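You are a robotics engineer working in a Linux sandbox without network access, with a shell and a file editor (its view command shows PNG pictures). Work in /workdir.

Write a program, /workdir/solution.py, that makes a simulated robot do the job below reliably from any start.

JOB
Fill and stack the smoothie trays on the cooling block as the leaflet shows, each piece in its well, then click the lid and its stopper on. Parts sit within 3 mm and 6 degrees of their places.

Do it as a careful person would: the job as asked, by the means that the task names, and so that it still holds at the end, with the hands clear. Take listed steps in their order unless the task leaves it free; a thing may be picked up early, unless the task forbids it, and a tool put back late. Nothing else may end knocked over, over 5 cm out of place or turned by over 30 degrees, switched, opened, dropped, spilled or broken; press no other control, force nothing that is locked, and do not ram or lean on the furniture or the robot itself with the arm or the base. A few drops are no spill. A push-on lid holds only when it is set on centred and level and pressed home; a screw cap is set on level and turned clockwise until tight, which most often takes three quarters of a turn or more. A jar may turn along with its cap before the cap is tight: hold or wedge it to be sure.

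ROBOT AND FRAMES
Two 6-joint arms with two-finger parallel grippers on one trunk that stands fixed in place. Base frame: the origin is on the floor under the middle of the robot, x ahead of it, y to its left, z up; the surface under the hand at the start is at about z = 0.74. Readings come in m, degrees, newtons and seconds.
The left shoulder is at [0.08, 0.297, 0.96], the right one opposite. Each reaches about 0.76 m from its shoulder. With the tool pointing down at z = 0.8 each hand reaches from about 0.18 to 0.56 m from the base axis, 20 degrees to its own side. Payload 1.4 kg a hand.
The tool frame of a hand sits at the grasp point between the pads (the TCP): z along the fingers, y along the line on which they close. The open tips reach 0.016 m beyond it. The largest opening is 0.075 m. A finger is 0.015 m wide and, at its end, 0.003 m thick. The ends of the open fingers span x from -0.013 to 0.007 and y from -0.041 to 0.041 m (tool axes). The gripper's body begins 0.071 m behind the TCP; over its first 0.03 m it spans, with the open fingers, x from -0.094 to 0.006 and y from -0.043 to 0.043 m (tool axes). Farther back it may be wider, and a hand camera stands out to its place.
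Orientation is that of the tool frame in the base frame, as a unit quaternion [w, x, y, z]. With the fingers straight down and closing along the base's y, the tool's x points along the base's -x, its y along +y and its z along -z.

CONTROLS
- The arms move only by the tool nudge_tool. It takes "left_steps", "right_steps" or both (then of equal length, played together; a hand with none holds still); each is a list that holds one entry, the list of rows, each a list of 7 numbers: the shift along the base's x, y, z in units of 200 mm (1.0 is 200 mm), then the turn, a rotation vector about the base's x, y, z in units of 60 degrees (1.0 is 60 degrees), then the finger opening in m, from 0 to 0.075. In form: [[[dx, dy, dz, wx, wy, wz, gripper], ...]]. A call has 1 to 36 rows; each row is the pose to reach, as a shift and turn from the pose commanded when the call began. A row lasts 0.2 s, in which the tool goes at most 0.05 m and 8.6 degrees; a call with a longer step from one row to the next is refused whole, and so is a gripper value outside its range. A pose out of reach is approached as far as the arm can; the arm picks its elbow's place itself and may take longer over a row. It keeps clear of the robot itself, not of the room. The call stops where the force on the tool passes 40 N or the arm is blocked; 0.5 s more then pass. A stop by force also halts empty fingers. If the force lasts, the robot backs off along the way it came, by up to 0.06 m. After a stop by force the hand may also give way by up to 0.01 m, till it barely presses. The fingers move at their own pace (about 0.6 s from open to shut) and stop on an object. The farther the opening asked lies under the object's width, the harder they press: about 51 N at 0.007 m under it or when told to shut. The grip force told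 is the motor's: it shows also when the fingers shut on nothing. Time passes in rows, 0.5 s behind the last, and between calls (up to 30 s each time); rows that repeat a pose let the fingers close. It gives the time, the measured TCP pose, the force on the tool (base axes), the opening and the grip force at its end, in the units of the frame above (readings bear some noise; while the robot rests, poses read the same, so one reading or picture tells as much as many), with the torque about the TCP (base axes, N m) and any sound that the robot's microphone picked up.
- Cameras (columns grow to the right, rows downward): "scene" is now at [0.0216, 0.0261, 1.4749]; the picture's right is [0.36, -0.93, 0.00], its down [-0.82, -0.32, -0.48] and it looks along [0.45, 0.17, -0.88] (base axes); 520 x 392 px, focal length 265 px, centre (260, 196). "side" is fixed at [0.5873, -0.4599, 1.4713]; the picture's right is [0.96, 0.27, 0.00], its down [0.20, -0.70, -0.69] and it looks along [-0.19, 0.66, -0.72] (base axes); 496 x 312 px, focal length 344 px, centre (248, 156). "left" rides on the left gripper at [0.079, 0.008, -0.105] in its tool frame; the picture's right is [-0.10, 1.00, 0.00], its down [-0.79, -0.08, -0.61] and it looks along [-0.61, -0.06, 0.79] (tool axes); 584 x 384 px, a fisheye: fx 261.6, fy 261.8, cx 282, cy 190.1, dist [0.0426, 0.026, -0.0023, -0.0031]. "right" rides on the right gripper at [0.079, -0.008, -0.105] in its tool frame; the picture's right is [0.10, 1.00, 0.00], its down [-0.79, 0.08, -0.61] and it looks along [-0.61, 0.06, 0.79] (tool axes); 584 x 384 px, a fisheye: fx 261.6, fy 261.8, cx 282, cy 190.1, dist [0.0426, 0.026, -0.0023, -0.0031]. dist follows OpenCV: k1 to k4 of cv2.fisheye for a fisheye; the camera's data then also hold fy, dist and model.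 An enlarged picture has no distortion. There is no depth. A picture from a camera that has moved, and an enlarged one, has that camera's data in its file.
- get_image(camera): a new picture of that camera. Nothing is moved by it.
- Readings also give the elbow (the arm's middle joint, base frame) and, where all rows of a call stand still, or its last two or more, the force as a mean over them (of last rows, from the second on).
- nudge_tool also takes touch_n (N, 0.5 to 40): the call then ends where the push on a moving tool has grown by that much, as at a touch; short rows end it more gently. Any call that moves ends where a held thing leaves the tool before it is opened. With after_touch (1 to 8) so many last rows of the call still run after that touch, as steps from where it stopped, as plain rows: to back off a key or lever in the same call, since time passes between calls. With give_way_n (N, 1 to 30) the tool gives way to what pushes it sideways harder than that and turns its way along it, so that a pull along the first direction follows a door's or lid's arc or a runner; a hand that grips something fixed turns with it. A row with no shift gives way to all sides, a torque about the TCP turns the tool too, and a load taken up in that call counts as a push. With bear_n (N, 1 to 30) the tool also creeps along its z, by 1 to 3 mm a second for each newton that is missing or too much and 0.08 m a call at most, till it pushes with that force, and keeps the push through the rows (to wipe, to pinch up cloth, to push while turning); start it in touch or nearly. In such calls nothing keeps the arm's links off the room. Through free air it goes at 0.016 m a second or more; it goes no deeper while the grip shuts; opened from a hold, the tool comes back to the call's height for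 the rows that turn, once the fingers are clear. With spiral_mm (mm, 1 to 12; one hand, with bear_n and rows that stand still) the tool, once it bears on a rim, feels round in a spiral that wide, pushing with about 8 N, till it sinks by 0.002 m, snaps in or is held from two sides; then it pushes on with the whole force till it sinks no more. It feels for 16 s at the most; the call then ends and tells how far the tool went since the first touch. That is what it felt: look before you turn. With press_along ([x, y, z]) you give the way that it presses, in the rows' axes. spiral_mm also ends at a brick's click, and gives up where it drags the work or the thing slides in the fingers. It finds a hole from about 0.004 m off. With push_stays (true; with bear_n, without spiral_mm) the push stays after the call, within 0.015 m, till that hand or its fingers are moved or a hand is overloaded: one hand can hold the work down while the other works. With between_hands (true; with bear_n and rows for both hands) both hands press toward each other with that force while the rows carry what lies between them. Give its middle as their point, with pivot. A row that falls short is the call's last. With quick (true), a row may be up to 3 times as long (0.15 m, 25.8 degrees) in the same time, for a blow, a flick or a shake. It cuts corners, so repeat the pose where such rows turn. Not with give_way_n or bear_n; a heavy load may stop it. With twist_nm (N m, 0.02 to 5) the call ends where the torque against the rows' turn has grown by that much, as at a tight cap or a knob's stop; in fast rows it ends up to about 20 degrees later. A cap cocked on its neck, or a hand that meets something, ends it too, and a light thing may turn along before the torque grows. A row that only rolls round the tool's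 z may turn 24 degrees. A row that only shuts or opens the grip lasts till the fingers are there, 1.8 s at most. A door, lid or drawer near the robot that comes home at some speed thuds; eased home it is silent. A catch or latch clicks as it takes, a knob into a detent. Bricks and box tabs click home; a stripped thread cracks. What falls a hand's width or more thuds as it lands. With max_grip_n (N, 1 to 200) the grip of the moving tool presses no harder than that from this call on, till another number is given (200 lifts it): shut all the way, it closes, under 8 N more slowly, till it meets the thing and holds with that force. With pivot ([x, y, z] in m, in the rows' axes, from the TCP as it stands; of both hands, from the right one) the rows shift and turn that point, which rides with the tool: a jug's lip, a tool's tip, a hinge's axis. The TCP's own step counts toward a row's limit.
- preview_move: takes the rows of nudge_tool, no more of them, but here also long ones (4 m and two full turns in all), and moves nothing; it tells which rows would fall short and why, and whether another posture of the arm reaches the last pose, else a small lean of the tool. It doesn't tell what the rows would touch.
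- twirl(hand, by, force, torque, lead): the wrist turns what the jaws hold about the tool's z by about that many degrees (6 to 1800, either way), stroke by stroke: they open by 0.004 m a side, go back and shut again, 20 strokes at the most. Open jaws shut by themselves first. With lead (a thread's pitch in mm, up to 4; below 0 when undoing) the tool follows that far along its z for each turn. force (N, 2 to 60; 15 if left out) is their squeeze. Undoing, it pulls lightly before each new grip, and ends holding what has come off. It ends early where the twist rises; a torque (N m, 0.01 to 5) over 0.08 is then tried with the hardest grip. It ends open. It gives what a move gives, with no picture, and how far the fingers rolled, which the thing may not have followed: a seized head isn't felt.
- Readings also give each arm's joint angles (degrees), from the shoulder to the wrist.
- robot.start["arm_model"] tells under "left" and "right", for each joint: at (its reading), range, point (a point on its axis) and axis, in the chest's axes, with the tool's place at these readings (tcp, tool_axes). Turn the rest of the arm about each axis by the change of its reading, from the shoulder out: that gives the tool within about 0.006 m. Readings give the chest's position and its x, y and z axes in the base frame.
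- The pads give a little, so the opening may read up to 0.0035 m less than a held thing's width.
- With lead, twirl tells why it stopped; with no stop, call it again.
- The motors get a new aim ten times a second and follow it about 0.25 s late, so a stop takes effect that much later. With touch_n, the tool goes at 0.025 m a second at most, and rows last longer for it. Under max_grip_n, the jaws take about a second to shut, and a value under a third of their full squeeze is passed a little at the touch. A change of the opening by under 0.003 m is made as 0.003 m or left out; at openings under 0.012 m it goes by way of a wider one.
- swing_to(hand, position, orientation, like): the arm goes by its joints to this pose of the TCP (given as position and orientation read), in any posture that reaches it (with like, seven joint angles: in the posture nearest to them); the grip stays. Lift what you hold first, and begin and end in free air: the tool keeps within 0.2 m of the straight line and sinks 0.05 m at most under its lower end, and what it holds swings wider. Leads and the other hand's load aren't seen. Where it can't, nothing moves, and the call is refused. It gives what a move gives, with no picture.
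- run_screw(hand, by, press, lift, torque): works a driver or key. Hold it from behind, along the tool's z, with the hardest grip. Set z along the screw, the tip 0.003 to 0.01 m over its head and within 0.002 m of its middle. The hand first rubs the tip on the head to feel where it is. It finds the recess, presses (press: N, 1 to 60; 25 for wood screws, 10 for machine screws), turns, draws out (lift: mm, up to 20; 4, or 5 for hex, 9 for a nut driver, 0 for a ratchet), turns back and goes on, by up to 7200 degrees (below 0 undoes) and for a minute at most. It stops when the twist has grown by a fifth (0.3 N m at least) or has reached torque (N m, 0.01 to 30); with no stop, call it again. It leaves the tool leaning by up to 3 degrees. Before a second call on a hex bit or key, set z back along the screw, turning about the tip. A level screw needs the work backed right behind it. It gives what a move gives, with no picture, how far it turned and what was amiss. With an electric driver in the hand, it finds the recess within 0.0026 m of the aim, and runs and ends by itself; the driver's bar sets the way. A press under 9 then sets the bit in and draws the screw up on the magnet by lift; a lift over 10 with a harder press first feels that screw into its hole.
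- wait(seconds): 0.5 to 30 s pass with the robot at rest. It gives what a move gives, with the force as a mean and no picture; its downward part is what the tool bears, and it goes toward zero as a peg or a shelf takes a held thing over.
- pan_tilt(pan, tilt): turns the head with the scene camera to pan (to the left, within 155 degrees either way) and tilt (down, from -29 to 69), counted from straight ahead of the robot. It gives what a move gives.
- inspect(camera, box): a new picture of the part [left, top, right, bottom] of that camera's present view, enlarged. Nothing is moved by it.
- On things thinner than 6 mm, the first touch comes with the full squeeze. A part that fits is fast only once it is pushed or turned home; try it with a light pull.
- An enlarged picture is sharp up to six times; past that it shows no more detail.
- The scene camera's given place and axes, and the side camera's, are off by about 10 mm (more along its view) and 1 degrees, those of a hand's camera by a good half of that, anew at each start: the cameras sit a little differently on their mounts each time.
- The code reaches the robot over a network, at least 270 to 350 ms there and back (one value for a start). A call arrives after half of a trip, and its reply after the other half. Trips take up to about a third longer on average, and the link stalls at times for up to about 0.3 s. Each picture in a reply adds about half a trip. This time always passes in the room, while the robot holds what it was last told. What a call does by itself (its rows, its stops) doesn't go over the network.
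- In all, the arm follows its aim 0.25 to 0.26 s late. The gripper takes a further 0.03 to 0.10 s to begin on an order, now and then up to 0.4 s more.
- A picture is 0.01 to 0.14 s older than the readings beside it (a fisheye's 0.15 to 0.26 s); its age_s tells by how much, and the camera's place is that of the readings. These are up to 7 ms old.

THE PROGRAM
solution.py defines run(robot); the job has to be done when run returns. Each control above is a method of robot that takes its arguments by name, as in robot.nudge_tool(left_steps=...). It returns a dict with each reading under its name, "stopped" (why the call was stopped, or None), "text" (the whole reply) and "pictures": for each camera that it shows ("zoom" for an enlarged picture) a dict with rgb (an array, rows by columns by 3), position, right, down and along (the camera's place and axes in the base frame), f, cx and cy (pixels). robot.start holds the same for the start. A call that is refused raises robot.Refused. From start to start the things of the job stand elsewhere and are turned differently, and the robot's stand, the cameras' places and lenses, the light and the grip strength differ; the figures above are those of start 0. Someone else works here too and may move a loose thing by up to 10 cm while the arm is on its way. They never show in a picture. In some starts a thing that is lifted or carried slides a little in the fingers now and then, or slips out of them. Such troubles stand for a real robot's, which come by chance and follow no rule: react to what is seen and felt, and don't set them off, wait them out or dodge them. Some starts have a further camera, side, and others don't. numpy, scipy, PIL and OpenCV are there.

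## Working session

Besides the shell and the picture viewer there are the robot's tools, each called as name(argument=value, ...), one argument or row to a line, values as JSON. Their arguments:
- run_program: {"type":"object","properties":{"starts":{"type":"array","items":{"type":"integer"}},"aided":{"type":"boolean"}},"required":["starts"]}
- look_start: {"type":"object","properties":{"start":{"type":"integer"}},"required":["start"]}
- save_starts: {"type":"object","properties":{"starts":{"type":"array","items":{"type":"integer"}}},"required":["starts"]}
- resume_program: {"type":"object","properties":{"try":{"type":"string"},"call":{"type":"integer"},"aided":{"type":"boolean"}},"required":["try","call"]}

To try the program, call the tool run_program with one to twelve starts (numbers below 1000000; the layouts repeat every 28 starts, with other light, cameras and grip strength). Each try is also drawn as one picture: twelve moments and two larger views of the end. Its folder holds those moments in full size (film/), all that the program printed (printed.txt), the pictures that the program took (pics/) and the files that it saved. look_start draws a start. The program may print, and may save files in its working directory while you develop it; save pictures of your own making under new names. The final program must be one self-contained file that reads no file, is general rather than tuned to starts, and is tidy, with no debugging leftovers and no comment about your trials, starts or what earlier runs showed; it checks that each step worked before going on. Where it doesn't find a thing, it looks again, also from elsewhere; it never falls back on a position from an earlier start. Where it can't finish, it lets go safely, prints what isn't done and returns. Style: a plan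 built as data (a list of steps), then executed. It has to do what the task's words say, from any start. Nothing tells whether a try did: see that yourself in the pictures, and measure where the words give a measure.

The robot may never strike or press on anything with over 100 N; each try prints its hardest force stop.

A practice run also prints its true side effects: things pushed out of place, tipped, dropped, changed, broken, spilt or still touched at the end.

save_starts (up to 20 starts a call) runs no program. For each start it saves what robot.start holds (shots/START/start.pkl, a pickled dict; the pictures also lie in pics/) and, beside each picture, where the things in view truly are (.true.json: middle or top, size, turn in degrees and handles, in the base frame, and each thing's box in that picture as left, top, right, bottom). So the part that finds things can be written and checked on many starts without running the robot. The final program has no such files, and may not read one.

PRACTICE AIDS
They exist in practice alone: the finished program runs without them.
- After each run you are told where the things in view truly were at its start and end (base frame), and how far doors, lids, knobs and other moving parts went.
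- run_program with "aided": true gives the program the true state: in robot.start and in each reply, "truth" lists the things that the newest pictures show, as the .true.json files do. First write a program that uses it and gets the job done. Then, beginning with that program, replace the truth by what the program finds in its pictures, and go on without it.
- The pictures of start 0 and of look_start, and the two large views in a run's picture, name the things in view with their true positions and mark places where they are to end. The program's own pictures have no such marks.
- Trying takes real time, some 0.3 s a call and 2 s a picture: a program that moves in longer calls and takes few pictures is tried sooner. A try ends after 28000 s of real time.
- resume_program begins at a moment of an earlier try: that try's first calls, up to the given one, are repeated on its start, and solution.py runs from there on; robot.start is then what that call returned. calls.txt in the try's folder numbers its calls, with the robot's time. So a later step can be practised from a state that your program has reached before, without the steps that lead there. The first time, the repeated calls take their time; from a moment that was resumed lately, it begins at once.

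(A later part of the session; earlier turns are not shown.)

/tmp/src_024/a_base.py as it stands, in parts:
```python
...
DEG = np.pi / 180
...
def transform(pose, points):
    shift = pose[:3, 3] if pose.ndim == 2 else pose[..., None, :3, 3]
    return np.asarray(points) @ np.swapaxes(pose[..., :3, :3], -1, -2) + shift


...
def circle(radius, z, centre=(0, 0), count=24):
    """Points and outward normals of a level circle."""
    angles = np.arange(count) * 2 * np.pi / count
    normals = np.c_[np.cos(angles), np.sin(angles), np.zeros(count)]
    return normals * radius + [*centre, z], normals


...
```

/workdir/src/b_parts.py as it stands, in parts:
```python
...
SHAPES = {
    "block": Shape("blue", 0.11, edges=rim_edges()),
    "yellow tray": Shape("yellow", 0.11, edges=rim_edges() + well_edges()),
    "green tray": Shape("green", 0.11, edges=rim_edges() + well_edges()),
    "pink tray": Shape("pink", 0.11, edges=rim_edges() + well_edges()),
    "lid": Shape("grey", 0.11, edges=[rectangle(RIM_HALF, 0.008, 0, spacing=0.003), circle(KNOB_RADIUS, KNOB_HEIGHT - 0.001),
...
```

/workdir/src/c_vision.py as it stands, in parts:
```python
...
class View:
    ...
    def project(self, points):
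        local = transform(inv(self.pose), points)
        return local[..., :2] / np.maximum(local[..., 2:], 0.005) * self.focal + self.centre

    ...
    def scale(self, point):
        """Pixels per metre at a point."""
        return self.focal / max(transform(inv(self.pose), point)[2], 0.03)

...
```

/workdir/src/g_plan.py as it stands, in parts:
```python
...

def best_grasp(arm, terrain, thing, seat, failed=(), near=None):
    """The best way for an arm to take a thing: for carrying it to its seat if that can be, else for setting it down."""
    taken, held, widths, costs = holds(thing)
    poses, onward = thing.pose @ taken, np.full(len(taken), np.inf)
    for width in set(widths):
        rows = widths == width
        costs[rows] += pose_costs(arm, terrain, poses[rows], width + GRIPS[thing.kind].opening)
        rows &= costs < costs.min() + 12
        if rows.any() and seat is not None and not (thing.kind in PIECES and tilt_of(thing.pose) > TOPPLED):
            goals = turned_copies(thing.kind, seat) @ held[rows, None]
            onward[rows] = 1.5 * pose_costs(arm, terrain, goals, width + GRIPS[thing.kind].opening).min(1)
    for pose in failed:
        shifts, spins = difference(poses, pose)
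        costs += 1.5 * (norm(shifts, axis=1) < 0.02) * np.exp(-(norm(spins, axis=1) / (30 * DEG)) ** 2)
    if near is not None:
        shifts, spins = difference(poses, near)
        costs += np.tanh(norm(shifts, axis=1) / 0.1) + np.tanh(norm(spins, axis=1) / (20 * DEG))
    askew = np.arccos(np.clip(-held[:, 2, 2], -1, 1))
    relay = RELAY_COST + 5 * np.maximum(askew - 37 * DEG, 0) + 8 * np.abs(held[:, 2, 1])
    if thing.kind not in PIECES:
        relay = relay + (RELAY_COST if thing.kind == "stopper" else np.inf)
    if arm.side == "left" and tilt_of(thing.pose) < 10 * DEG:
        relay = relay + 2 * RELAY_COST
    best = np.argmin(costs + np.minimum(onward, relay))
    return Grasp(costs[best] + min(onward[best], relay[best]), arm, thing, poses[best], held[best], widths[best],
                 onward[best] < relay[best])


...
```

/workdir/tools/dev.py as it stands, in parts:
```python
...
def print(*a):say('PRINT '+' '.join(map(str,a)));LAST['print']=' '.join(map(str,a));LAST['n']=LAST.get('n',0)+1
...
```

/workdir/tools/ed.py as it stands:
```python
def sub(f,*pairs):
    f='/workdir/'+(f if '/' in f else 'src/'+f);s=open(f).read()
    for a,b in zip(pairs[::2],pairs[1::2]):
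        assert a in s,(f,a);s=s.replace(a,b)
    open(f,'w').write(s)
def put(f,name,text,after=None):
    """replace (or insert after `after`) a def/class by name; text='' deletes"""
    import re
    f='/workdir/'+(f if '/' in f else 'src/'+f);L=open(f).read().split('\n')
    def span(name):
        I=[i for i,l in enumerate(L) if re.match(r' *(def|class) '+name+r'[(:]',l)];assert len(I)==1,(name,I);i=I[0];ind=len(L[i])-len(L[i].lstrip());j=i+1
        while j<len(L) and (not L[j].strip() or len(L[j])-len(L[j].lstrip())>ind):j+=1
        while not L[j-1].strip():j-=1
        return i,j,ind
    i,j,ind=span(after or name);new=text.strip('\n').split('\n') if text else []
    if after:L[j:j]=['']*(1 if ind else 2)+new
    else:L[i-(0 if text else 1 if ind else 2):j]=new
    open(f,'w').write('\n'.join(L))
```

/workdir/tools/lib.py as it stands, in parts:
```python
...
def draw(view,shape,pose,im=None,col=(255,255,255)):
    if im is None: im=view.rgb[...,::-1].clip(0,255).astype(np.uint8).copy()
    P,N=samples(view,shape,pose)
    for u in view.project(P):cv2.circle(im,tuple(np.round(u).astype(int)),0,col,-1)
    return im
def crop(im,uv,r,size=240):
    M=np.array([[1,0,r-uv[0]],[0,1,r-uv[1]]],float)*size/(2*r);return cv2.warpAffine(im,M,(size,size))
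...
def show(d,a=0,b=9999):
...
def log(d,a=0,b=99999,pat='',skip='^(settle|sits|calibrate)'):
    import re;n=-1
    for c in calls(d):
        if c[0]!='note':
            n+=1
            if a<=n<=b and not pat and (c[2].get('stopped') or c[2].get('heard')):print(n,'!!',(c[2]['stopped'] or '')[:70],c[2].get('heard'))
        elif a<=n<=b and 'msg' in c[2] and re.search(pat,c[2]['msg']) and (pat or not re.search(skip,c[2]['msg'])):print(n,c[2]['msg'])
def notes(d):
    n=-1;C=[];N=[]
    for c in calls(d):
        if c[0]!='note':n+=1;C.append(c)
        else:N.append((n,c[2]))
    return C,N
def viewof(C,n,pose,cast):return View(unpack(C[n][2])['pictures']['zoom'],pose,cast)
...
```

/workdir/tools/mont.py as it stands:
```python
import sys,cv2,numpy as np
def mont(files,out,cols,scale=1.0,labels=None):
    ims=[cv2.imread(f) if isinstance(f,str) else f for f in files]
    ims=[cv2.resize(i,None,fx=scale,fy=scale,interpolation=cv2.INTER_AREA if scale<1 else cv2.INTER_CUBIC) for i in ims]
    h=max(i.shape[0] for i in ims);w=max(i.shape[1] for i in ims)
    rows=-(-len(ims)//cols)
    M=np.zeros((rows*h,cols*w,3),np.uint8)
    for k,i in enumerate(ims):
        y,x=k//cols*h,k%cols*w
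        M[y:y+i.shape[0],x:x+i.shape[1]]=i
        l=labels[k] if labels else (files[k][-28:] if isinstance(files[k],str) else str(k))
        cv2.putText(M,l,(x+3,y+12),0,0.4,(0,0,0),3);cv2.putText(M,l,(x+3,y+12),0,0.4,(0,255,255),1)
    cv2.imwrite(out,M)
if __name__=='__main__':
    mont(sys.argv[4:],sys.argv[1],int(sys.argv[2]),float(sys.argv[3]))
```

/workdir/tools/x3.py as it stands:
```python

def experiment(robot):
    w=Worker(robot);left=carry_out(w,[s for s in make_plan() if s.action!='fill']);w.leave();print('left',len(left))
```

run_program(
  starts=[1,2,7,11,18,23],
  aided=true,
)

```text
start 1: the program ran to its end; ended at 105 s after 55 calls; force stops 0; side effects: none; picture: runs/025_start1/film.png
truly, at the start (base frame, m): cooling block middle [0.485, 0.276, 0.755], turned -94.0 degrees; yellow freezer tray middle [0.58, 0.669, 0.768], turned -119.0 degrees; banana round middle [0.382, -0.036, 0.76], turned 10.0 degrees; banana round middle [0.436, -0.035, 0.76], turned -153.0 degrees; banana round middle [0.343, 0.076, 0.76], turned 33.0 degrees; large date middle [0.434, 0.02, 0.758], turned -8.0 degrees; large date middle [0.435, 0.077, 0.758], turned 0.0 degrees; green freezer tray middle [0.484, 0.479, 0.768], turned 2.0 degrees; banana round middle [0.382, 0.132, 0.76], turned 11.0 degrees; dried apricot middle [0.35, 0.023, 0.758], turned 163.0 degrees; banana round middle [0.326, -0.09, 0.76], turned -16.0 degrees; brazil nut middle [0.435, -0.09, 0.758], turned -1.0 degrees; brazil nut middle [0.618, -0.125, 0.754], turned 131.0 degrees; pink freezer tray middle [0.351, 0.704, 0.768], turned -78.0 degrees; dried apricot middle [0.276, 0.079, 0.753], turned 5.0 degrees; banana round middle [0.326, -0.034, 0.76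], turned -11.0 degrees
truly, at the end (base frame, m): cooling block middle [0.485, 0.276, 0.755], turned -94.0 degrees; yellow freezer tray middle [0.58, 0.669, 0.768], turned -119.0 degrees; banana round middle [0.382, -0.036, 0.76], turned 10.0 degrees; banana round middle [0.436, -0.035, 0.76], turned -153.0 degrees; banana round middle [0.343, 0.076, 0.76], turned 33.0 degrees; large date middle [0.434, 0.02, 0.758], turned -8.0 degrees; large date middle [0.435, 0.077, 0.758], turned 0.0 degrees; green freezer tray middle [0.484, 0.479, 0.768], turned 2.0 degrees; banana round middle [0.382, 0.132, 0.76], turned 11.0 degrees; dried apricot middle [0.35, 0.023, 0.758], turned 163.0 degrees; banana round middle [0.326, -0.09, 0.76], turned -16.0 degrees; brazil nut middle [0.435, -0.09, 0.758], turned -1.0 degrees; brazil nut middle [0.618, -0.125, 0.754], turned 131.0 degrees; pink freezer tray middle [0.351, 0.704, 0.768], turned -78.0 degrees; dried apricot middle [0.276, 0.079, 0.753], turned 5.0 degrees; banana round middle [0.326, -0.034, 0.76], turned -11.0 degrees
cpu 8 prints 1        ~~~~~~~~~^^^^^^^^^^^^^^^^^^^^^^^^^^^^^^^^^^^^^^^^^^^^^^^^
  Fil

start 2: the program ran to its end; ended at 108 s after 54 calls; force stops 0; side effects: none; picture: runs/025_start2/film.png
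truly, at the start (base frame, m): cooling block middle [0.48, 0.178, 0.755], turned -89.0 degrees; yellow freezer tray middle [0.575, 0.57, 0.768], turned -90.0 degrees; banana round middle [0.432, -0.137, 0.76], turned 10.0 degrees; banana round middle [0.429, -0.079, 0.76], turned 13.0 degrees; banana round middle [0.432, -0.022, 0.76], turned 11.0 degrees; large date middle [0.325, -0.136, 0.748], turned -89.0 degrees; large date middle [0.483, -0.126, 0.758], turned 104.0 degrees; green freezer tray middle [0.393, 0.363, 0.768], turned -8.0 degrees; banana round middle [0.324, 0.071, 0.75], turned -22.0 degrees; dried apricot middle [0.377, -0.081, 0.758], turned -10.0 degrees; banana round middle [0.343, -0.207, 0.76], turned 114.0 degrees; brazil nut middle [0.485, -0.19, 0.758], turned -1.0 degrees; brazil nut middle [0.603, -0.209, 0.758], turned 152.0 degrees; pink freezer tray middle [0.415, 0.57, 0.768], turned -90.0 degrees; dried apricot middle [0.323, -0.003, 0.752], turned 67.0 degrees; banana round middle [0.426, 0.043, 0.76], turned 2.0 degrees
truly, at the end (base frame, m): cooling block middle [0.48, 0.178, 0.755], turned -89.0 degrees; yellow freezer tray middle [0.575, 0.57, 0.768], turned -90.0 degrees; banana round middle [0.432, -0.137, 0.76], turned 10.0 degrees; banana round middle [0.429, -0.079, 0.76], turned 13.0 degrees; banana round middle [0.432, -0.022, 0.76], turned 11.0 degrees; large date middle [0.325, -0.136, 0.748], turned -89.0 degrees; large date middle [0.483, -0.126, 0.758], turned 104.0 degrees; green freezer tray middle [0.393, 0.363, 0.768], turned -8.0 degrees; banana round middle [0.324, 0.071, 0.75], turned -22.0 degrees; dried apricot middle [0.377, -0.081, 0.758], turned -10.0 degrees; banana round middle [0.343,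 -0.207, 0.76], turned 114.0 degrees; brazil nut middle [0.485, -0.19, 0.758], turned -1.0 degrees; brazil nut middle [0.603, -0.209, 0.758], turned 152.0 degrees; pink freezer tray middle [0.415, 0.57, 0.768], turned -90.0 degrees; dried apricot middle [0.323, -0.003, 0.752], turned 67.0 degrees; banana round middle [0.426, 0.043, 0.76], turned 2.0 degrees
cpu 7 prints 1        ~~~~~~~~~^^^^^^^^^^^^^^^^^^^^^^^^^^^^^^^^^^^^^^^^^^^^^^^^
  Fil

start 7: the program ran to its end; ended at 107 s after 55 calls; force stops 0; side effects: none; picture: runs/025_start7/film.png
truly, at the start (base frame, m): cooling block middle [0.534, 0.237, 0.755], turned -83.0 degrees; yellow freezer tray middle [0.616, 0.614, 0.768], turned 155.0 degrees; banana round middle [0.432, -0.086, 0.76], turned 10.0 degrees; banana round middle [0.455, -0.031, 0.76], turned 54.0 degrees; banana round middle [0.432, 0.029, 0.76], turned 11.0 degrees; large date middle [0.361, 0.033, 0.758], turned 25.0 degrees; large date middle [0.641, -0.165, 0.758], turned 102.0 degrees; green freezer tray middle [0.54, 0.432, 0.768], turned 0.0 degrees; banana round middle [0.428, 0.114, 0.76], turned -84.0 degrees; dried apricot middle [0.377, -0.03, 0.758], turned -10.0 degrees; banana round middle [0.376, -0.14, 0.76], turned -16.0 degrees; brazil nut middle [0.557, -0.121, 0.758], turned -97.0 degrees; brazil nut middle [0.319, -0.144, 0.749], turned -59.0 degrees; pink freezer tray middle [0.415, 0.62, 0.768], turned -90.0 degrees; dried apricot middle [0.504, -0.147, 0.758], turned -133.0 degrees; banana round middle [0.5, 0.023, 0.76], turned 89.0 degrees
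truly, at the end (base frame, m): cooling block middle [0.534, 0.237, 0.755], turned -83.0 degrees; yellow freezer tray middle [0.616, 0.614, 0.768], turned 155.0 degrees; banana round middle [0.432, -0.086, 0.76], turned 10.0 degrees; banana round middle [0.455, -0.031, 0.76], turned 54.0 degrees; banana round middle [0.432, 0.029, 0.76], turned 11.0 degrees; large date middle [0.361, 0.033, 0.758], turned 25.0 degrees; large date middle [0.641, -0.165, 0.758], turned 102.0 degrees; green freezer tray middle [0.54, 0.432, 0.768], turned 0.0 degrees; banana round middle [0.428, 0.114, 0.76], turned -84.0 degrees; dried apricot middle [0.377, -0.03, 0.758], turned -10.0 degrees; banana round middle [0.376, -0.14, 0.76], turned -16.0 degrees; brazil nut middle [0.557, -0.121, 0.758], turned -97.0 degrees; brazil nut middle [0.319, -0.144, 0.749], turned -59.0 degrees; pink freezer tray middle [0.415, 0.62, 0.768], turned -90.0 degrees; dried apricot middle [0.504, -0.147, 0.758], turned -133.0 degrees; banana round middle [0.5, 0.023, 0.76], turned 89.0 degrees
cpu 8 prints 1        ~~~~~~~~~^^^^^^^^^^^^^^^^^^^^^^^^^^^^^^^^^^^^^^^^^^^^^^^^
  Fil

start 11: the program ran to its end; ended at 108 s after 53 calls; force stops 0; side effects: none; picture: runs/025_start11/film.png
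truly, at the start (base frame, m): cooling block middle [0.488, 0.183, 0.755], turned 99.0 degrees; yellow freezer tray middle [0.624, 0.566, 0.768], turned -90.0 degrees; banana round middle [0.482, -0.137, 0.76], turned 10.0 degrees; banana round middle [0.479, -0.079, 0.76], turned 13.0 degrees; banana round middle [0.595, -0.167, 0.76], turned 177.0 degrees; large date middle [0.534, -0.08, 0.758], turned -8.0 degrees; large date middle [0.535, -0.023, 0.758], turned 0.0 degrees; green freezer tray middle [0.484, 0.385, 0.768], turned 1.0 degrees; banana round middle [0.482, 0.032, 0.76], turned 11.0 degrees; dried apricot middle [0.48, -0.024, 0.758], turned -170.0 degrees; banana round middle [0.372, -0.154, 0.755], turned 91.0 degrees; brazil nut middle [0.698, -0.223, 0.758], turned 62.0 degrees; brazil nut middle [0.432, -0.188, 0.758], turned 100.0 degrees; pink freezer tray middle [0.464, 0.566, 0.768], turned -90.0 degrees; dried apricot middle [0.424, -0.024, 0.758], turned -18.0 degrees; banana round middle [0.426, -0.134, 0.76], turned -11.0 degrees
truly, at the end (base frame, m): cooling block middle [0.488, 0.183, 0.755], turned 99.0 degrees; yellow freezer tray middle [0.624, 0.566, 0.768], turned -90.0 degrees; banana round middle [0.482, -0.137, 0.76], turned 10.0 degrees; banana round middle [0.479, -0.079, 0.76], turned 13.0 degrees; banana round middle [0.595, -0.167, 0.76], turned 177.0 degrees; large date middle [0.534, -0.08, 0.758], turned -8.0 degrees; large date middle [0.535, -0.023, 0.758], turned 0.0 degrees; green freezer tray middle [0.484, 0.385, 0.768], turned 1.0 degrees; banana round middle [0.482, 0.032, 0.76], turned 11.0 degrees; dried apricot middle [0.48, -0.024, 0.758], turned -170.0 degrees; banana round middle [0.372, -0.154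, 0.755], turned 91.0 degrees; brazil nut middle [0.698, -0.223, 0.758], turned 62.0 degrees; brazil nut middle [0.432, -0.188, 0.758], turned 100.0 degrees; pink freezer tray middle [0.464, 0.566, 0.768], turned -90.0 degrees; dried apricot middle [0.424, -0.024, 0.758], turned -18.0 degrees; banana round middle [0.426, -0.134, 0.76], turned -11.0 degrees
cpu 7 prints 1        ~~~~~~~~~^^^^^^^^^^^^^^^^^^^^^^^^^^^^^^^^^^^^^^^^^^^^^^^^
  Fil

start 18: the program ran to its end; ended at 103 s after 52 calls; force stops 0; side effects: none; picture: runs/025_start18/film.png
truly, at the start (base frame, m): cooling block middle [0.396, 0.142, 0.755], turned -162.0 degrees; yellow freezer tray middle [0.621, 0.516, 0.766], turned 78.0 degrees; banana round middle [0.447, -0.215, 0.76], turned 49.0 degrees; banana round middle [0.379, -0.128, 0.76], turned 13.0 degrees; banana round middle [0.382, -0.071, 0.76], turned 11.0 degrees; large date middle [0.44, -0.14, 0.758], turned 68.0 degrees; large date middle [0.435, -0.073, 0.758], turned 0.0 degrees; green freezer tray middle [0.49, 0.332, 0.768], turned 0.0 degrees; banana round middle [0.382, -0.018, 0.76], turned 11.0 degrees; dried apricot middle [0.327, -0.13, 0.758], turned -10.0 degrees; banana round middle [0.326, -0.24, 0.76], turned -16.0 degrees; brazil nut middle [0.606, -0.271, 0.758], turned 15.0 degrees; brazil nut middle [0.508, -0.24, 0.758], turned -102.0 degrees; pink freezer tray middle [0.365, 0.52, 0.768], turned -90.0 degrees; dried apricot middle [0.275, -0.06, 0.753], turned 73.0 degrees; banana round middle [0.275, -0.177, 0.755], turned -6.0 degrees
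truly, at the end (base frame, m): cooling block middle [0.396, 0.142, 0.755], turned -162.0 degrees; yellow freezer tray middle [0.63, 0.517, 0.765], turned 81.0 degrees; banana round middle [0.447, -0.215, 0.76], turned 49.0 degrees; banana round middle [0.379, -0.128, 0.76], turned 13.0 degrees; banana round middle [0.382, -0.071, 0.76], turned 11.0 degrees; large date middle [0.44, -0.14, 0.758], turned 68.0 degrees; large date middle [0.435, -0.073, 0.758], turned 0.0 degrees; green freezer tray middle [0.49, 0.332, 0.768], turned 0.0 degrees; banana round middle [0.382, -0.018, 0.76], turned 11.0 degrees; dried apricot middle [0.327, -0.13, 0.758], turned -10.0 degrees; banana round middle [0.326, -0.24, 0.76], turned -16.0 degrees; brazil nut middle [0.606, -0.271, 0.758], turned 15.0 degrees; brazil nut middle [0.508, -0.24, 0.758], turned -102.0 degrees; pink freezer tray middle [0.365, 0.52, 0.768], turned -90.0 degrees; dried apricot middle [0.275, -0.06, 0.753], turned 73.0 degrees; banana round middle [0.275, -0.177, 0.755], turned -6.0 degrees
cpu 7 prints 1        ~~~~~~~~~^^^^^^^^^^^^^^^^^^^^^^^^^^^^^^^^^^^^^^^^^^^^^^^^
  Fil

start 23: the program ran to its end; ended at 104 s after 51 calls; force stops 0; side effects: none; picture: runs/025_start23/film.png
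truly, at the start (base frame, m): cooling block middle [0.461, 0.185, 0.755], turned -95.0 degrees; yellow freezer tray middle [0.525, 0.57, 0.768], turned -90.0 degrees; banana round middle [0.382, -0.137, 0.76], turned 10.0 degrees; banana round middle [0.335, -0.093, 0.76], turned -1.0 degrees; banana round middle [0.33, -0.02, 0.76], turned -115.0 degrees; large date middle [0.434, -0.08, 0.758], turned -8.0 degrees; large date middle [0.275, -0.09, 0.749], turned -93.0 degrees; green freezer tray middle [0.49, 0.382, 0.768], turned 0.0 degrees; banana round middle [0.348, 0.075, 0.755], turned -143.0 degrees; dried apricot middle [0.444, -0.023, 0.758], turned -102.0 degrees; banana round middle [0.274, -0.188, 0.755], turned 101.0 degrees; brazil nut middle [0.435, -0.19, 0.758], turned -1.0 degrees; brazil nut middle [0.436, -0.138, 0.758], turned 1.0 degrees; pink freezer tray middle [0.337, 0.56, 0.768], turned -74.0 degrees; dried apricot middle [0.271, -0.021, 0.751], turned -116.0 degrees; banana round middle [0.275, 0.059, 0.755], turned 150.0 degrees
truly, at the end (base frame, m): cooling block middle [0.461, 0.185, 0.755], turned -95.0 degrees; yellow freezer tray middle [0.525, 0.57, 0.768], turned -90.0 degrees; banana round middle [0.382, -0.137, 0.76], turned 10.0 degrees; banana round middle [0.335, -0.093, 0.76], turned -1.0 degrees; banana round middle [0.33, -0.02, 0.76], turned -115.0 degrees; large date middle [0.434, -0.08, 0.758], turned -8.0 degrees; large date middle [0.275, -0.09, 0.749], turned -93.0 degrees; green freezer tray middle [0.49, 0.382, 0.768], turned 0.0 degrees; banana round middle [0.348, 0.075, 0.755], turned -143.0 degrees; dried apricot middle [0.444, -0.023, 0.758], turned -102.0 degrees; banana round middle [0.274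, -0.188, 0.755], turned 101.0 degrees; brazil nut middle [0.435, -0.19, 0.758], turned -1.0 degrees; brazil nut middle [0.436, -0.138, 0.758], turned 1.0 degrees; pink freezer tray middle [0.337, 0.56, 0.768], turned -74.0 degrees; dried apricot middle [0.271, -0.021, 0.751], turned -116.0 degrees; banana round middle [0.275, 0.059, 0.755], turned 150.0 degrees
cpu 7 prints 1        ~~~~~~~~~^^^^^^^^^^^^^^^^^^^^^^^^^^^^^^^^^^^^^^^^^^^^^^^^
  Fil
```

```bash
cd /workdir && tools/r <<'E'
from ed import *
sub('g_plan.py','failed=(), near=None):','failed=(), near=None, loyalty=1):','costs += np.tanh(norm(shifts, axis=1) / 0.1) + np.tanh(norm(spins, axis=1) / (20 * DEG))','costs += loyalty * (np.tanh(norm(shifts, axis=1) / 0.1) + np.tanh(norm(spins, axis=1) / (20 * DEG)))')
E
rm -rf runs/025_*; tools/r tools/build.py tools/rec.py tools/dev.py tools/x3.py
```

```text
(no output)
```

run_program(
  starts=[2],
  aided=true,
)

```text
start 2: the program ran to its end; ended at 621 s after 291 calls; force stops 0; side effects: none; picture: runs/026_start2/film.png
truly, at the start (base frame, m): cooling block middle [0.48, 0.178, 0.755], turned -89.0 degrees; yellow freezer tray middle [0.575, 0.57, 0.768], turned -90.0 degrees; banana round middle [0.432, -0.137, 0.76], turned 10.0 degrees; banana round middle [0.429, -0.079, 0.76], turned 13.0 degrees; banana round middle [0.432, -0.022, 0.76], turned 11.0 degrees; large date middle [0.325, -0.136, 0.748], turned -89.0 degrees; large date middle [0.483, -0.126, 0.758], turned 104.0 degrees; green freezer tray middle [0.393, 0.363, 0.768], turned -8.0 degrees; banana round middle [0.324, 0.071, 0.75], turned -22.0 degrees; dried apricot middle [0.377, -0.081, 0.758], turned -10.0 degrees; banana round middle [0.343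, -0.207, 0.76], turned 114.0 degrees; brazil nut middle [0.485, -0.19, 0.758], turned -1.0 degrees; brazil nut middle [0.603, -0.209, 0.758], turned 152.0 degrees; pink freezer tray middle [0.415, 0.57, 0.768], turned -90.0 degrees; dried apricot middle [0.323, -0.003, 0.752], turned 67.0 degrees; banana round middle [0.426, 0.043, 0.76], turned 2.0 degrees
truly, at the end (base frame, m): cooling block middle [0.48, 0.178, 0.755], turned -89.0 degrees; yellow freezer tray middle [0.479, 0.179, 0.783], turned -90.0 degrees; banana round middle [0.432, -0.137, 0.76], turned 10.0 degrees; banana round middle [0.429, -0.079, 0.76], turned 13.0 degrees; banana round middle [0.432, -0.021, 0.76], turned 11.0 degrees; large date middle [0.325, -0.136, 0.748], turned -89.0 degrees; large date middle [0.483, -0.126, 0.758], turned 104.0 degrees; green freezer tray middle [0.479, 0.179, 0.814], turned -90.0 degrees; banana round middle [0.324, 0.071, 0.75], turned -22.0 degrees; dried apricot middle [0.377, -0.081, 0.758], turned -10.0 degrees; banana round middle [0.343, -0.207, 0.76], turned 114.0 degrees; brazil nut middle [0.485, -0.19, 0.758], turned -1.0 degrees; brazil nut middle [0.603, -0.209, 0.758], turned 152.0 degrees; pink freezer tray middle [0.479, 0.179, 0.845], turned -90.0 degrees; dried apricot middle [0.322, -0.003, 0.752], turned 67.0 degrees; banana round middle [0.426, 0.043, 0.76], turned 2.0 degrees
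cpu 16 prints 2 left 0
```

```bash
cd /workdir && tools/r <<'E' | cut -c1-130
from lib import *
log('026_start2',0,400,pat='nested|PRINT|push|lowered|press')
E
```

```text
70 lowered h 10.0 miss 1.1 off [0.2 -1.1 9.0 0.3 0.9 -0.2]
76 lowered h 1.0 miss 1.7 off [1.0 -1.2 1.7 -0.2 0.0 -0.1]
77 lowered h 1.0 miss 1.1 off [-0.7 -0.2 0.4 -0.2 0.6 0.4]
78 push [-1.6 -1.6 0.0] moved [0.0 -0.9 0.0 -0.2 0.0 -0.1]
79 push [-1.0 -1.0 -6.0] moved [-2.0 -1.6 -2.7 -1.3 1.7 -0.5]
80 push [0.0 0.0 0.0] moved [2.1 1.7 1.2 0.0 -0.1 0.2]
87 nested True yellow tray d [-0.7 -0.6 0.0 -0.1 -0.0 -0.1]
104 lowered h 10.0 miss 2.3 off [-1.3 0.8 8.3 0.2 0.9 0.1]
110 lowered h 1.0 miss 1.8 off [-1.7 0.6 0.4 -0.1 -0.0 0.0]
111 lowered h 1.0 miss 1.2 off [-0.3 -1.3 -0.7 0.3 0.8 -0.4]
112 push [-1.6 1.6 0.0] moved [-2.6 2.1 0.6 0.3 0.5 0.2]
113 push [-1.0 1.0 -6.0] moved [-0.2 0.5 -3.4 0.7 1.2 0.0]
114 push [0.0 0.0 0.0] moved [1.6 -0.3 0.4 0.1 -0.4 -0.0]
120 nested True green tray d [-0.9 1.9 0.3 -0.0 -0.0 -0.2]
138 lowered h 10.0 miss 3.9 off [-2.3 2.1 7.8 0.5 1.1 -0.1]
144 lowered h 1.0 miss 1.3 off [-1.0 1.0 1.5 -0.0 -0.3 -0.0]
145 lowered h 1.0 miss 1.1 off [-0.6 -1.3 0.2 0.2 0.6 -0.5]
146 push [-1.6 1.6 -0.0] moved [-2.2 3.7 0.5 0.8 0.4 0.1]
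147 push [-1.0 1.0 -6.0] moved [0.2 1.2 -1.7 0.7 1.4 0.0]
148 push [0.0 0.0 0.0] moved [1.9 -0.5 0.5 -0.1 -0.4 -0.0]
153 nested True pink tray d [0.8 -0.3 -0.5 0.0 -0.1 0.1]
177 lowered h 10.0 miss 3.0 off [-2.6 0.4 8.0 -0.1 0.7 0.1]
183 lowered h -1.0 miss 1.4 off [-1.4 0.4 -0.5 -0.2 -0.7 0.1]
184 lowered h -1.0 miss 1.8 off [0.1 -1.8 -1.7 0.0 -0.0 -0.4]
185 push [-1.6 1.6 -0.0] moved [-1.2 0.4 -0.2 0.1 0.3 0.0]
186 push [-1.0 1.0 -6.0] moved [-2.1 4.6 -4.7 1.9 2.9 0.5]
187 push [-0.0 -0.0 -8.0] moved [-0.4 -1.4 -0.0 0.0 0.0 -0.2]
188 push [-0.0 -0.0 -14.0] moved [-1.5 0.4 -2.3 0.1 0.6 0.0]
189 push [-0.0 -0.0 -20.0] moved [-1.0 0.2 -1.1 0.1 0.3 0.0]
190 push [-0.0 -0.0 -26.0] moved [-4.1 1.0 -8.1 0.3 1.3 0.0]
191 push [0.0 0.0 0.0] moved [8.5 -2.9 11.2 -0.5 -2.2 -0.1]
191 press True calls 5
196 nested True lid d [-0.4 1.2 -1.6 0.1 -0.1 -0.2]
219 lowered h 0.0 miss 4.3 off [2.3 2.7 3.2 2.1 -2.2 0.1]
245 lowered h 10.2 miss 0.9 off [-0.1 0.2 8.9 0.2 0.8 -0.1]
251 lowered h 6.4 miss 0.4 off [-0.2 -0.2 6.8 0.1 0.4 0.2]
254 lowered h 2.2 miss 3.1 off [0.5 -0.4 7.2 -0.3 -0.8 0.2]
257 push [-0.0 -0.0 -8.0] moved [-0.6 0.2 -0.9 0.1 0.2 0.0]
258 push [-0.0 -0.0 -14.0] moved [-0.2 -0.3 -0.7 -0.1 0.1 -0.0]
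259 push [-0.0 -0.0 -20.0] moved [-0.7 0.2 -1.5 0.1 0.3 0.0]
260 push [-0.0 -0.0 -26.0] moved [-2.2 0.3 -4.4 0.2 0.9 -0.0]
261 push [-0.0 -0.0 -32.0] moved [-2.4 0.4 -3.0 0.1 0.8 -0.0]
262 push [-0.0 -0.0 -37.0] moved [0.2 -0.4 -0.7 -0.1 0.0 -0.0]
263 push [0.0 0.0 0.0] moved [5.8 -1.6 10.8 -0.5 -1.7 0.0]
263 press False calls 7
264 PRINT stopper on the lid: the stopper did not click
272 lowered h 10.2 miss 0.4 off [-0.2 0.0 9.7 0.1 0.1 -0.1]
277 lowered h 6.4 miss 0.4 off [0.0 0.3 6.8 -0.1 -0.3 -0.0]
280 lowered h 2.2 miss 2.1 off [-0.6 -0.3 5.5 -0.3 -1.0 -0.1]
283 push [-0.0 -0.0 -8.0] moved [-1.6 0.5 -4.2 0.3 1.0 0.0]
284 push [0.0 0.0 0.0] moved [0.6 -0.2 1.3 -0.0 -0.1 -0.0]
284 press True calls 2
291 PRINT left 0
```

```bash
cd /workdir && tools/r <<'E' | cut -c1-150
from lib import *
C,N=notes('026_start2')
print([t for c in C[240:] for t in c[2].get('truth') or [] if 'stopper' in t['name'] or 'lid' in t['name']][:4])
C2,_=notes('024_start10');print([t for c in C2[1190:] for t in c[2].get('truth') or [] if 'stopper' in t['name']][0])
log('026_start2',197,283,pat='sight|check|resting|shut|carried|approach')
show('026_start2',251,254)
ims=[];lab=[]
for n,k in N:
    if n in(255,256,281,282) and 'view' in k:
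        v=viewof(C,n,*k['view']);sh=SHAPES['stopper' if k['colour']=='blue' else 'lid'];p=transform(k['pose'],[0,0,.014*(k['colour']!='blue')]);ims.append(crop(draw(v,sh,k['pose']),v.project(p),int(.02*v.scale(p)),330));lab.append(str(n))
mont(ims,'v/a.png',4,1,lab)
E
```

```text
[]Traceback (most recent call last):
  File "<stdin>", line 4, in <module>
IndexError: list index out of range
```

View /workdir/v/a.png

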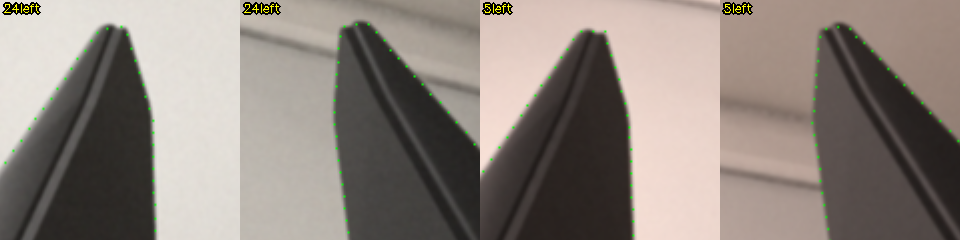

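```bash
cd /workdir; tools/r <<'E' | cut -c1-250
from lib import *
C,N=notes('026_start2')
for d in('023_start8','024_start26','024_start2'):
    C2,_=notes(d);print([t for c in C2 for t in c[2].get('truth') or [] if 'stopper' in t['name'] or 'vent' in t['name']][:1])
log('026_start2',197,283,pat='sight|check|resting|shut|carried|approach')
show('026_start2',251,254)
ims=[];lab=[]
for n,k in N:
    if n in(255,256,281,282) and 'view' in k:
        v=viewof(C,n,*k['view']);sh=SHAPES['stopper' if k['colour']=='blue' else 'lid'];p=transform(k['pose'],[0,0,.014*(k['colour']!='blue')]);ims.append(crop(draw(v,sh,k['pose']),v.project(p),int(.02*v.scale(p)),330));lab.append(str(n))
mont(ims,'v/a.png',4,1,lab)
E
```

```text
[{'name': 'vent stopper', 'centre': [0.48, -0.085, 0.761], 'size': [0.022, 0.022, 0.022], 'yaw': -90.0, 'tilt': 0, 'foot_top_z': [0.75, 0.772]}]
[]
[]
202 resting stopper sup 0.74 [681.7 -150.0 746.7] yaw 166 tilt 0.1 floors [0.740 0.750]
202 approach right stopper at [681.7 -150.0 746.7] yaw 166 tilt 0.1 cost 14.0 w 0.014 lean 37 direct False
211 shut gap 12.8 force 39.9
213 check_hold blue sup 0.77 d [3.7 -0.2 0.1 -0.6 1.6 -0.6]
214 carried to [369.0 -4.0 755.2] yaw -165 tilt 0.0 lean 39
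215 check_hold blue sup 0.58 d [0.2 -0.0 -0.2 -0.0 0.6 -0.7]
229 resting stopper sup 0.72 [375.0 4.2 757.6] yaw 175 tilt 0.1 floors [0.750]
229 approach left stopper at [375.0 4.2 757.6] yaw 175 tilt 0.1 cost 1.2 w 0.014 lean 15 direct True
237 shut gap 12.8 force 39.2
239 check_hold blue sup 0.96 d [1.6 0.1 -0.0 -0.1 0.1 0.2]
240 carried to [477.1 182.6 879.4] yaw -149 tilt 0.0 lean 15
241 sight grey sup 0.86 d [-1.5 -3.0 0.4 0.2 -0.4 -0.3]
242 check_hold blue sup 0.94 d [0.1 -0.0 -0.0 -0.0 0.9 0.0]
246 sight grey sup 0.73 d [-0.7 -0.4 0.5 0.2 -0.2 0.1]
247 check_hold blue sup 0.84 d [0.1 0.0 -0.1 -0.1 -0.2 -0.3]
255 sight grey sup 0.71 d [-0.1 0.5 -0.1 0.3 -0.1 0.2]
256 check_hold blue sup 0.81 d [0.0 0.0 -0.1 -0.1 -0.1 0.1]
268 carried to [477.1 182.6 879.4] yaw -149 tilt 0.0 lean 16
269 sight grey sup 0.86 d [0.7 -0.2 0.9 0.1 -0.3 0.0]
270 check_hold blue sup 0.94 d [-0.1 -0.0 0.0 0.1 0.1 -0.2]
273 sight grey sup 0.72 d [0.3 -0.5 0.4 0.1 -0.2 0.0]
274 check_hold blue sup 0.87 d [0.0 -0.0 0.0 -0.0 -0.2 -0.1]
281 sight grey sup 0.70 d [-0.0 -0.8 -0.9 0.1 0.1 -0.0]
282 check_hold blue sup 0.78 d [0.0 0.0 -0.0 -0.2 -0.0 0.1]
251 l 5 d -5.0 -2.3 -0.8 | p 479.3 178.0 910.0 | q -16.6 31.7 79.4 52.1 0.9 0.5 | F 2 -1 3 | g 12.8 38.8  
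   # settle 4 calls miss 0.4/0.5 off [-0.3 -0.2 0.4 0.1 0.4 0.2]
   # lowered h 6.4 miss 0.4 off [-0.2 -0.2 6.8 0.1 0.4 0.2]
252 l 6 d 3.9 -1.9 -2.8 | p 479.2 177.6 909.7 | q -16.7 31.3 80.0 51.4 0.9 0.5 | F 2 -0 4 | g 12.8 39.2  
253 l 6 d -0.4 -0.7 -0.7 | p 479.1 177.6 909.7 | q -16.7 30.9 80.7 50.7 0.9 0.5 | F 1 -1 4 | g 12.8 39.6  
254 l 6 d -0.2 0.1 -0.6 | p 479.0 177.6 909.7 | q -16.7 30.5 81.3 50.1 0.9 0.5 | F 3 -0 6 | g 12.8 39.2  
   # settle 3 calls miss 3.1/0.6 off [0.6 -0.5 5.0 -0.3 -0.8 0.2]
   # lowered h 2.2 miss 3.1 off [0.5 -0.4 7.2 -0.3 -0.8 0.2]
```

View /workdir/v/a.png

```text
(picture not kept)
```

```bash
cd /workdir && tools/r <<'E' | cut -c1-250
from lib import *
ims=[];lab=[]
for d,ns in(('026_start2',(247,)),('024_start10',(1213,1283))):
    C,N=notes(d)
    for n,k in N:
        if n+1 in ns and k.get('who')=='sight':
            v=viewof(C,n+1,*k['view']);p=transform(k['pose'],[0,0,.014]);im=v.rgb.copy();im=(np.clip((im-20)/(np.percentile(im,90)-20),0,1)*255).astype(np.uint8)
            for (r,z) in[(.019,.0125),(.0175,.014),(.0073,.014),(.0062,.013),(.019,0)]:
                for q in v.project(transform(k['pose'],circle(r,z,count=36)[0])):cv2.circle(im,(int(q[0]*16),int(q[1]*16)),12,(0,255,0),-1,cv2.LINE_AA,4)
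            ims.append(crop(im,v.project(p),int(.026*v.scale(p)),520));lab.append(str(n+1))
mont(ims,'v/a.png',3,1,lab)
E
```

```text
(no output)
```

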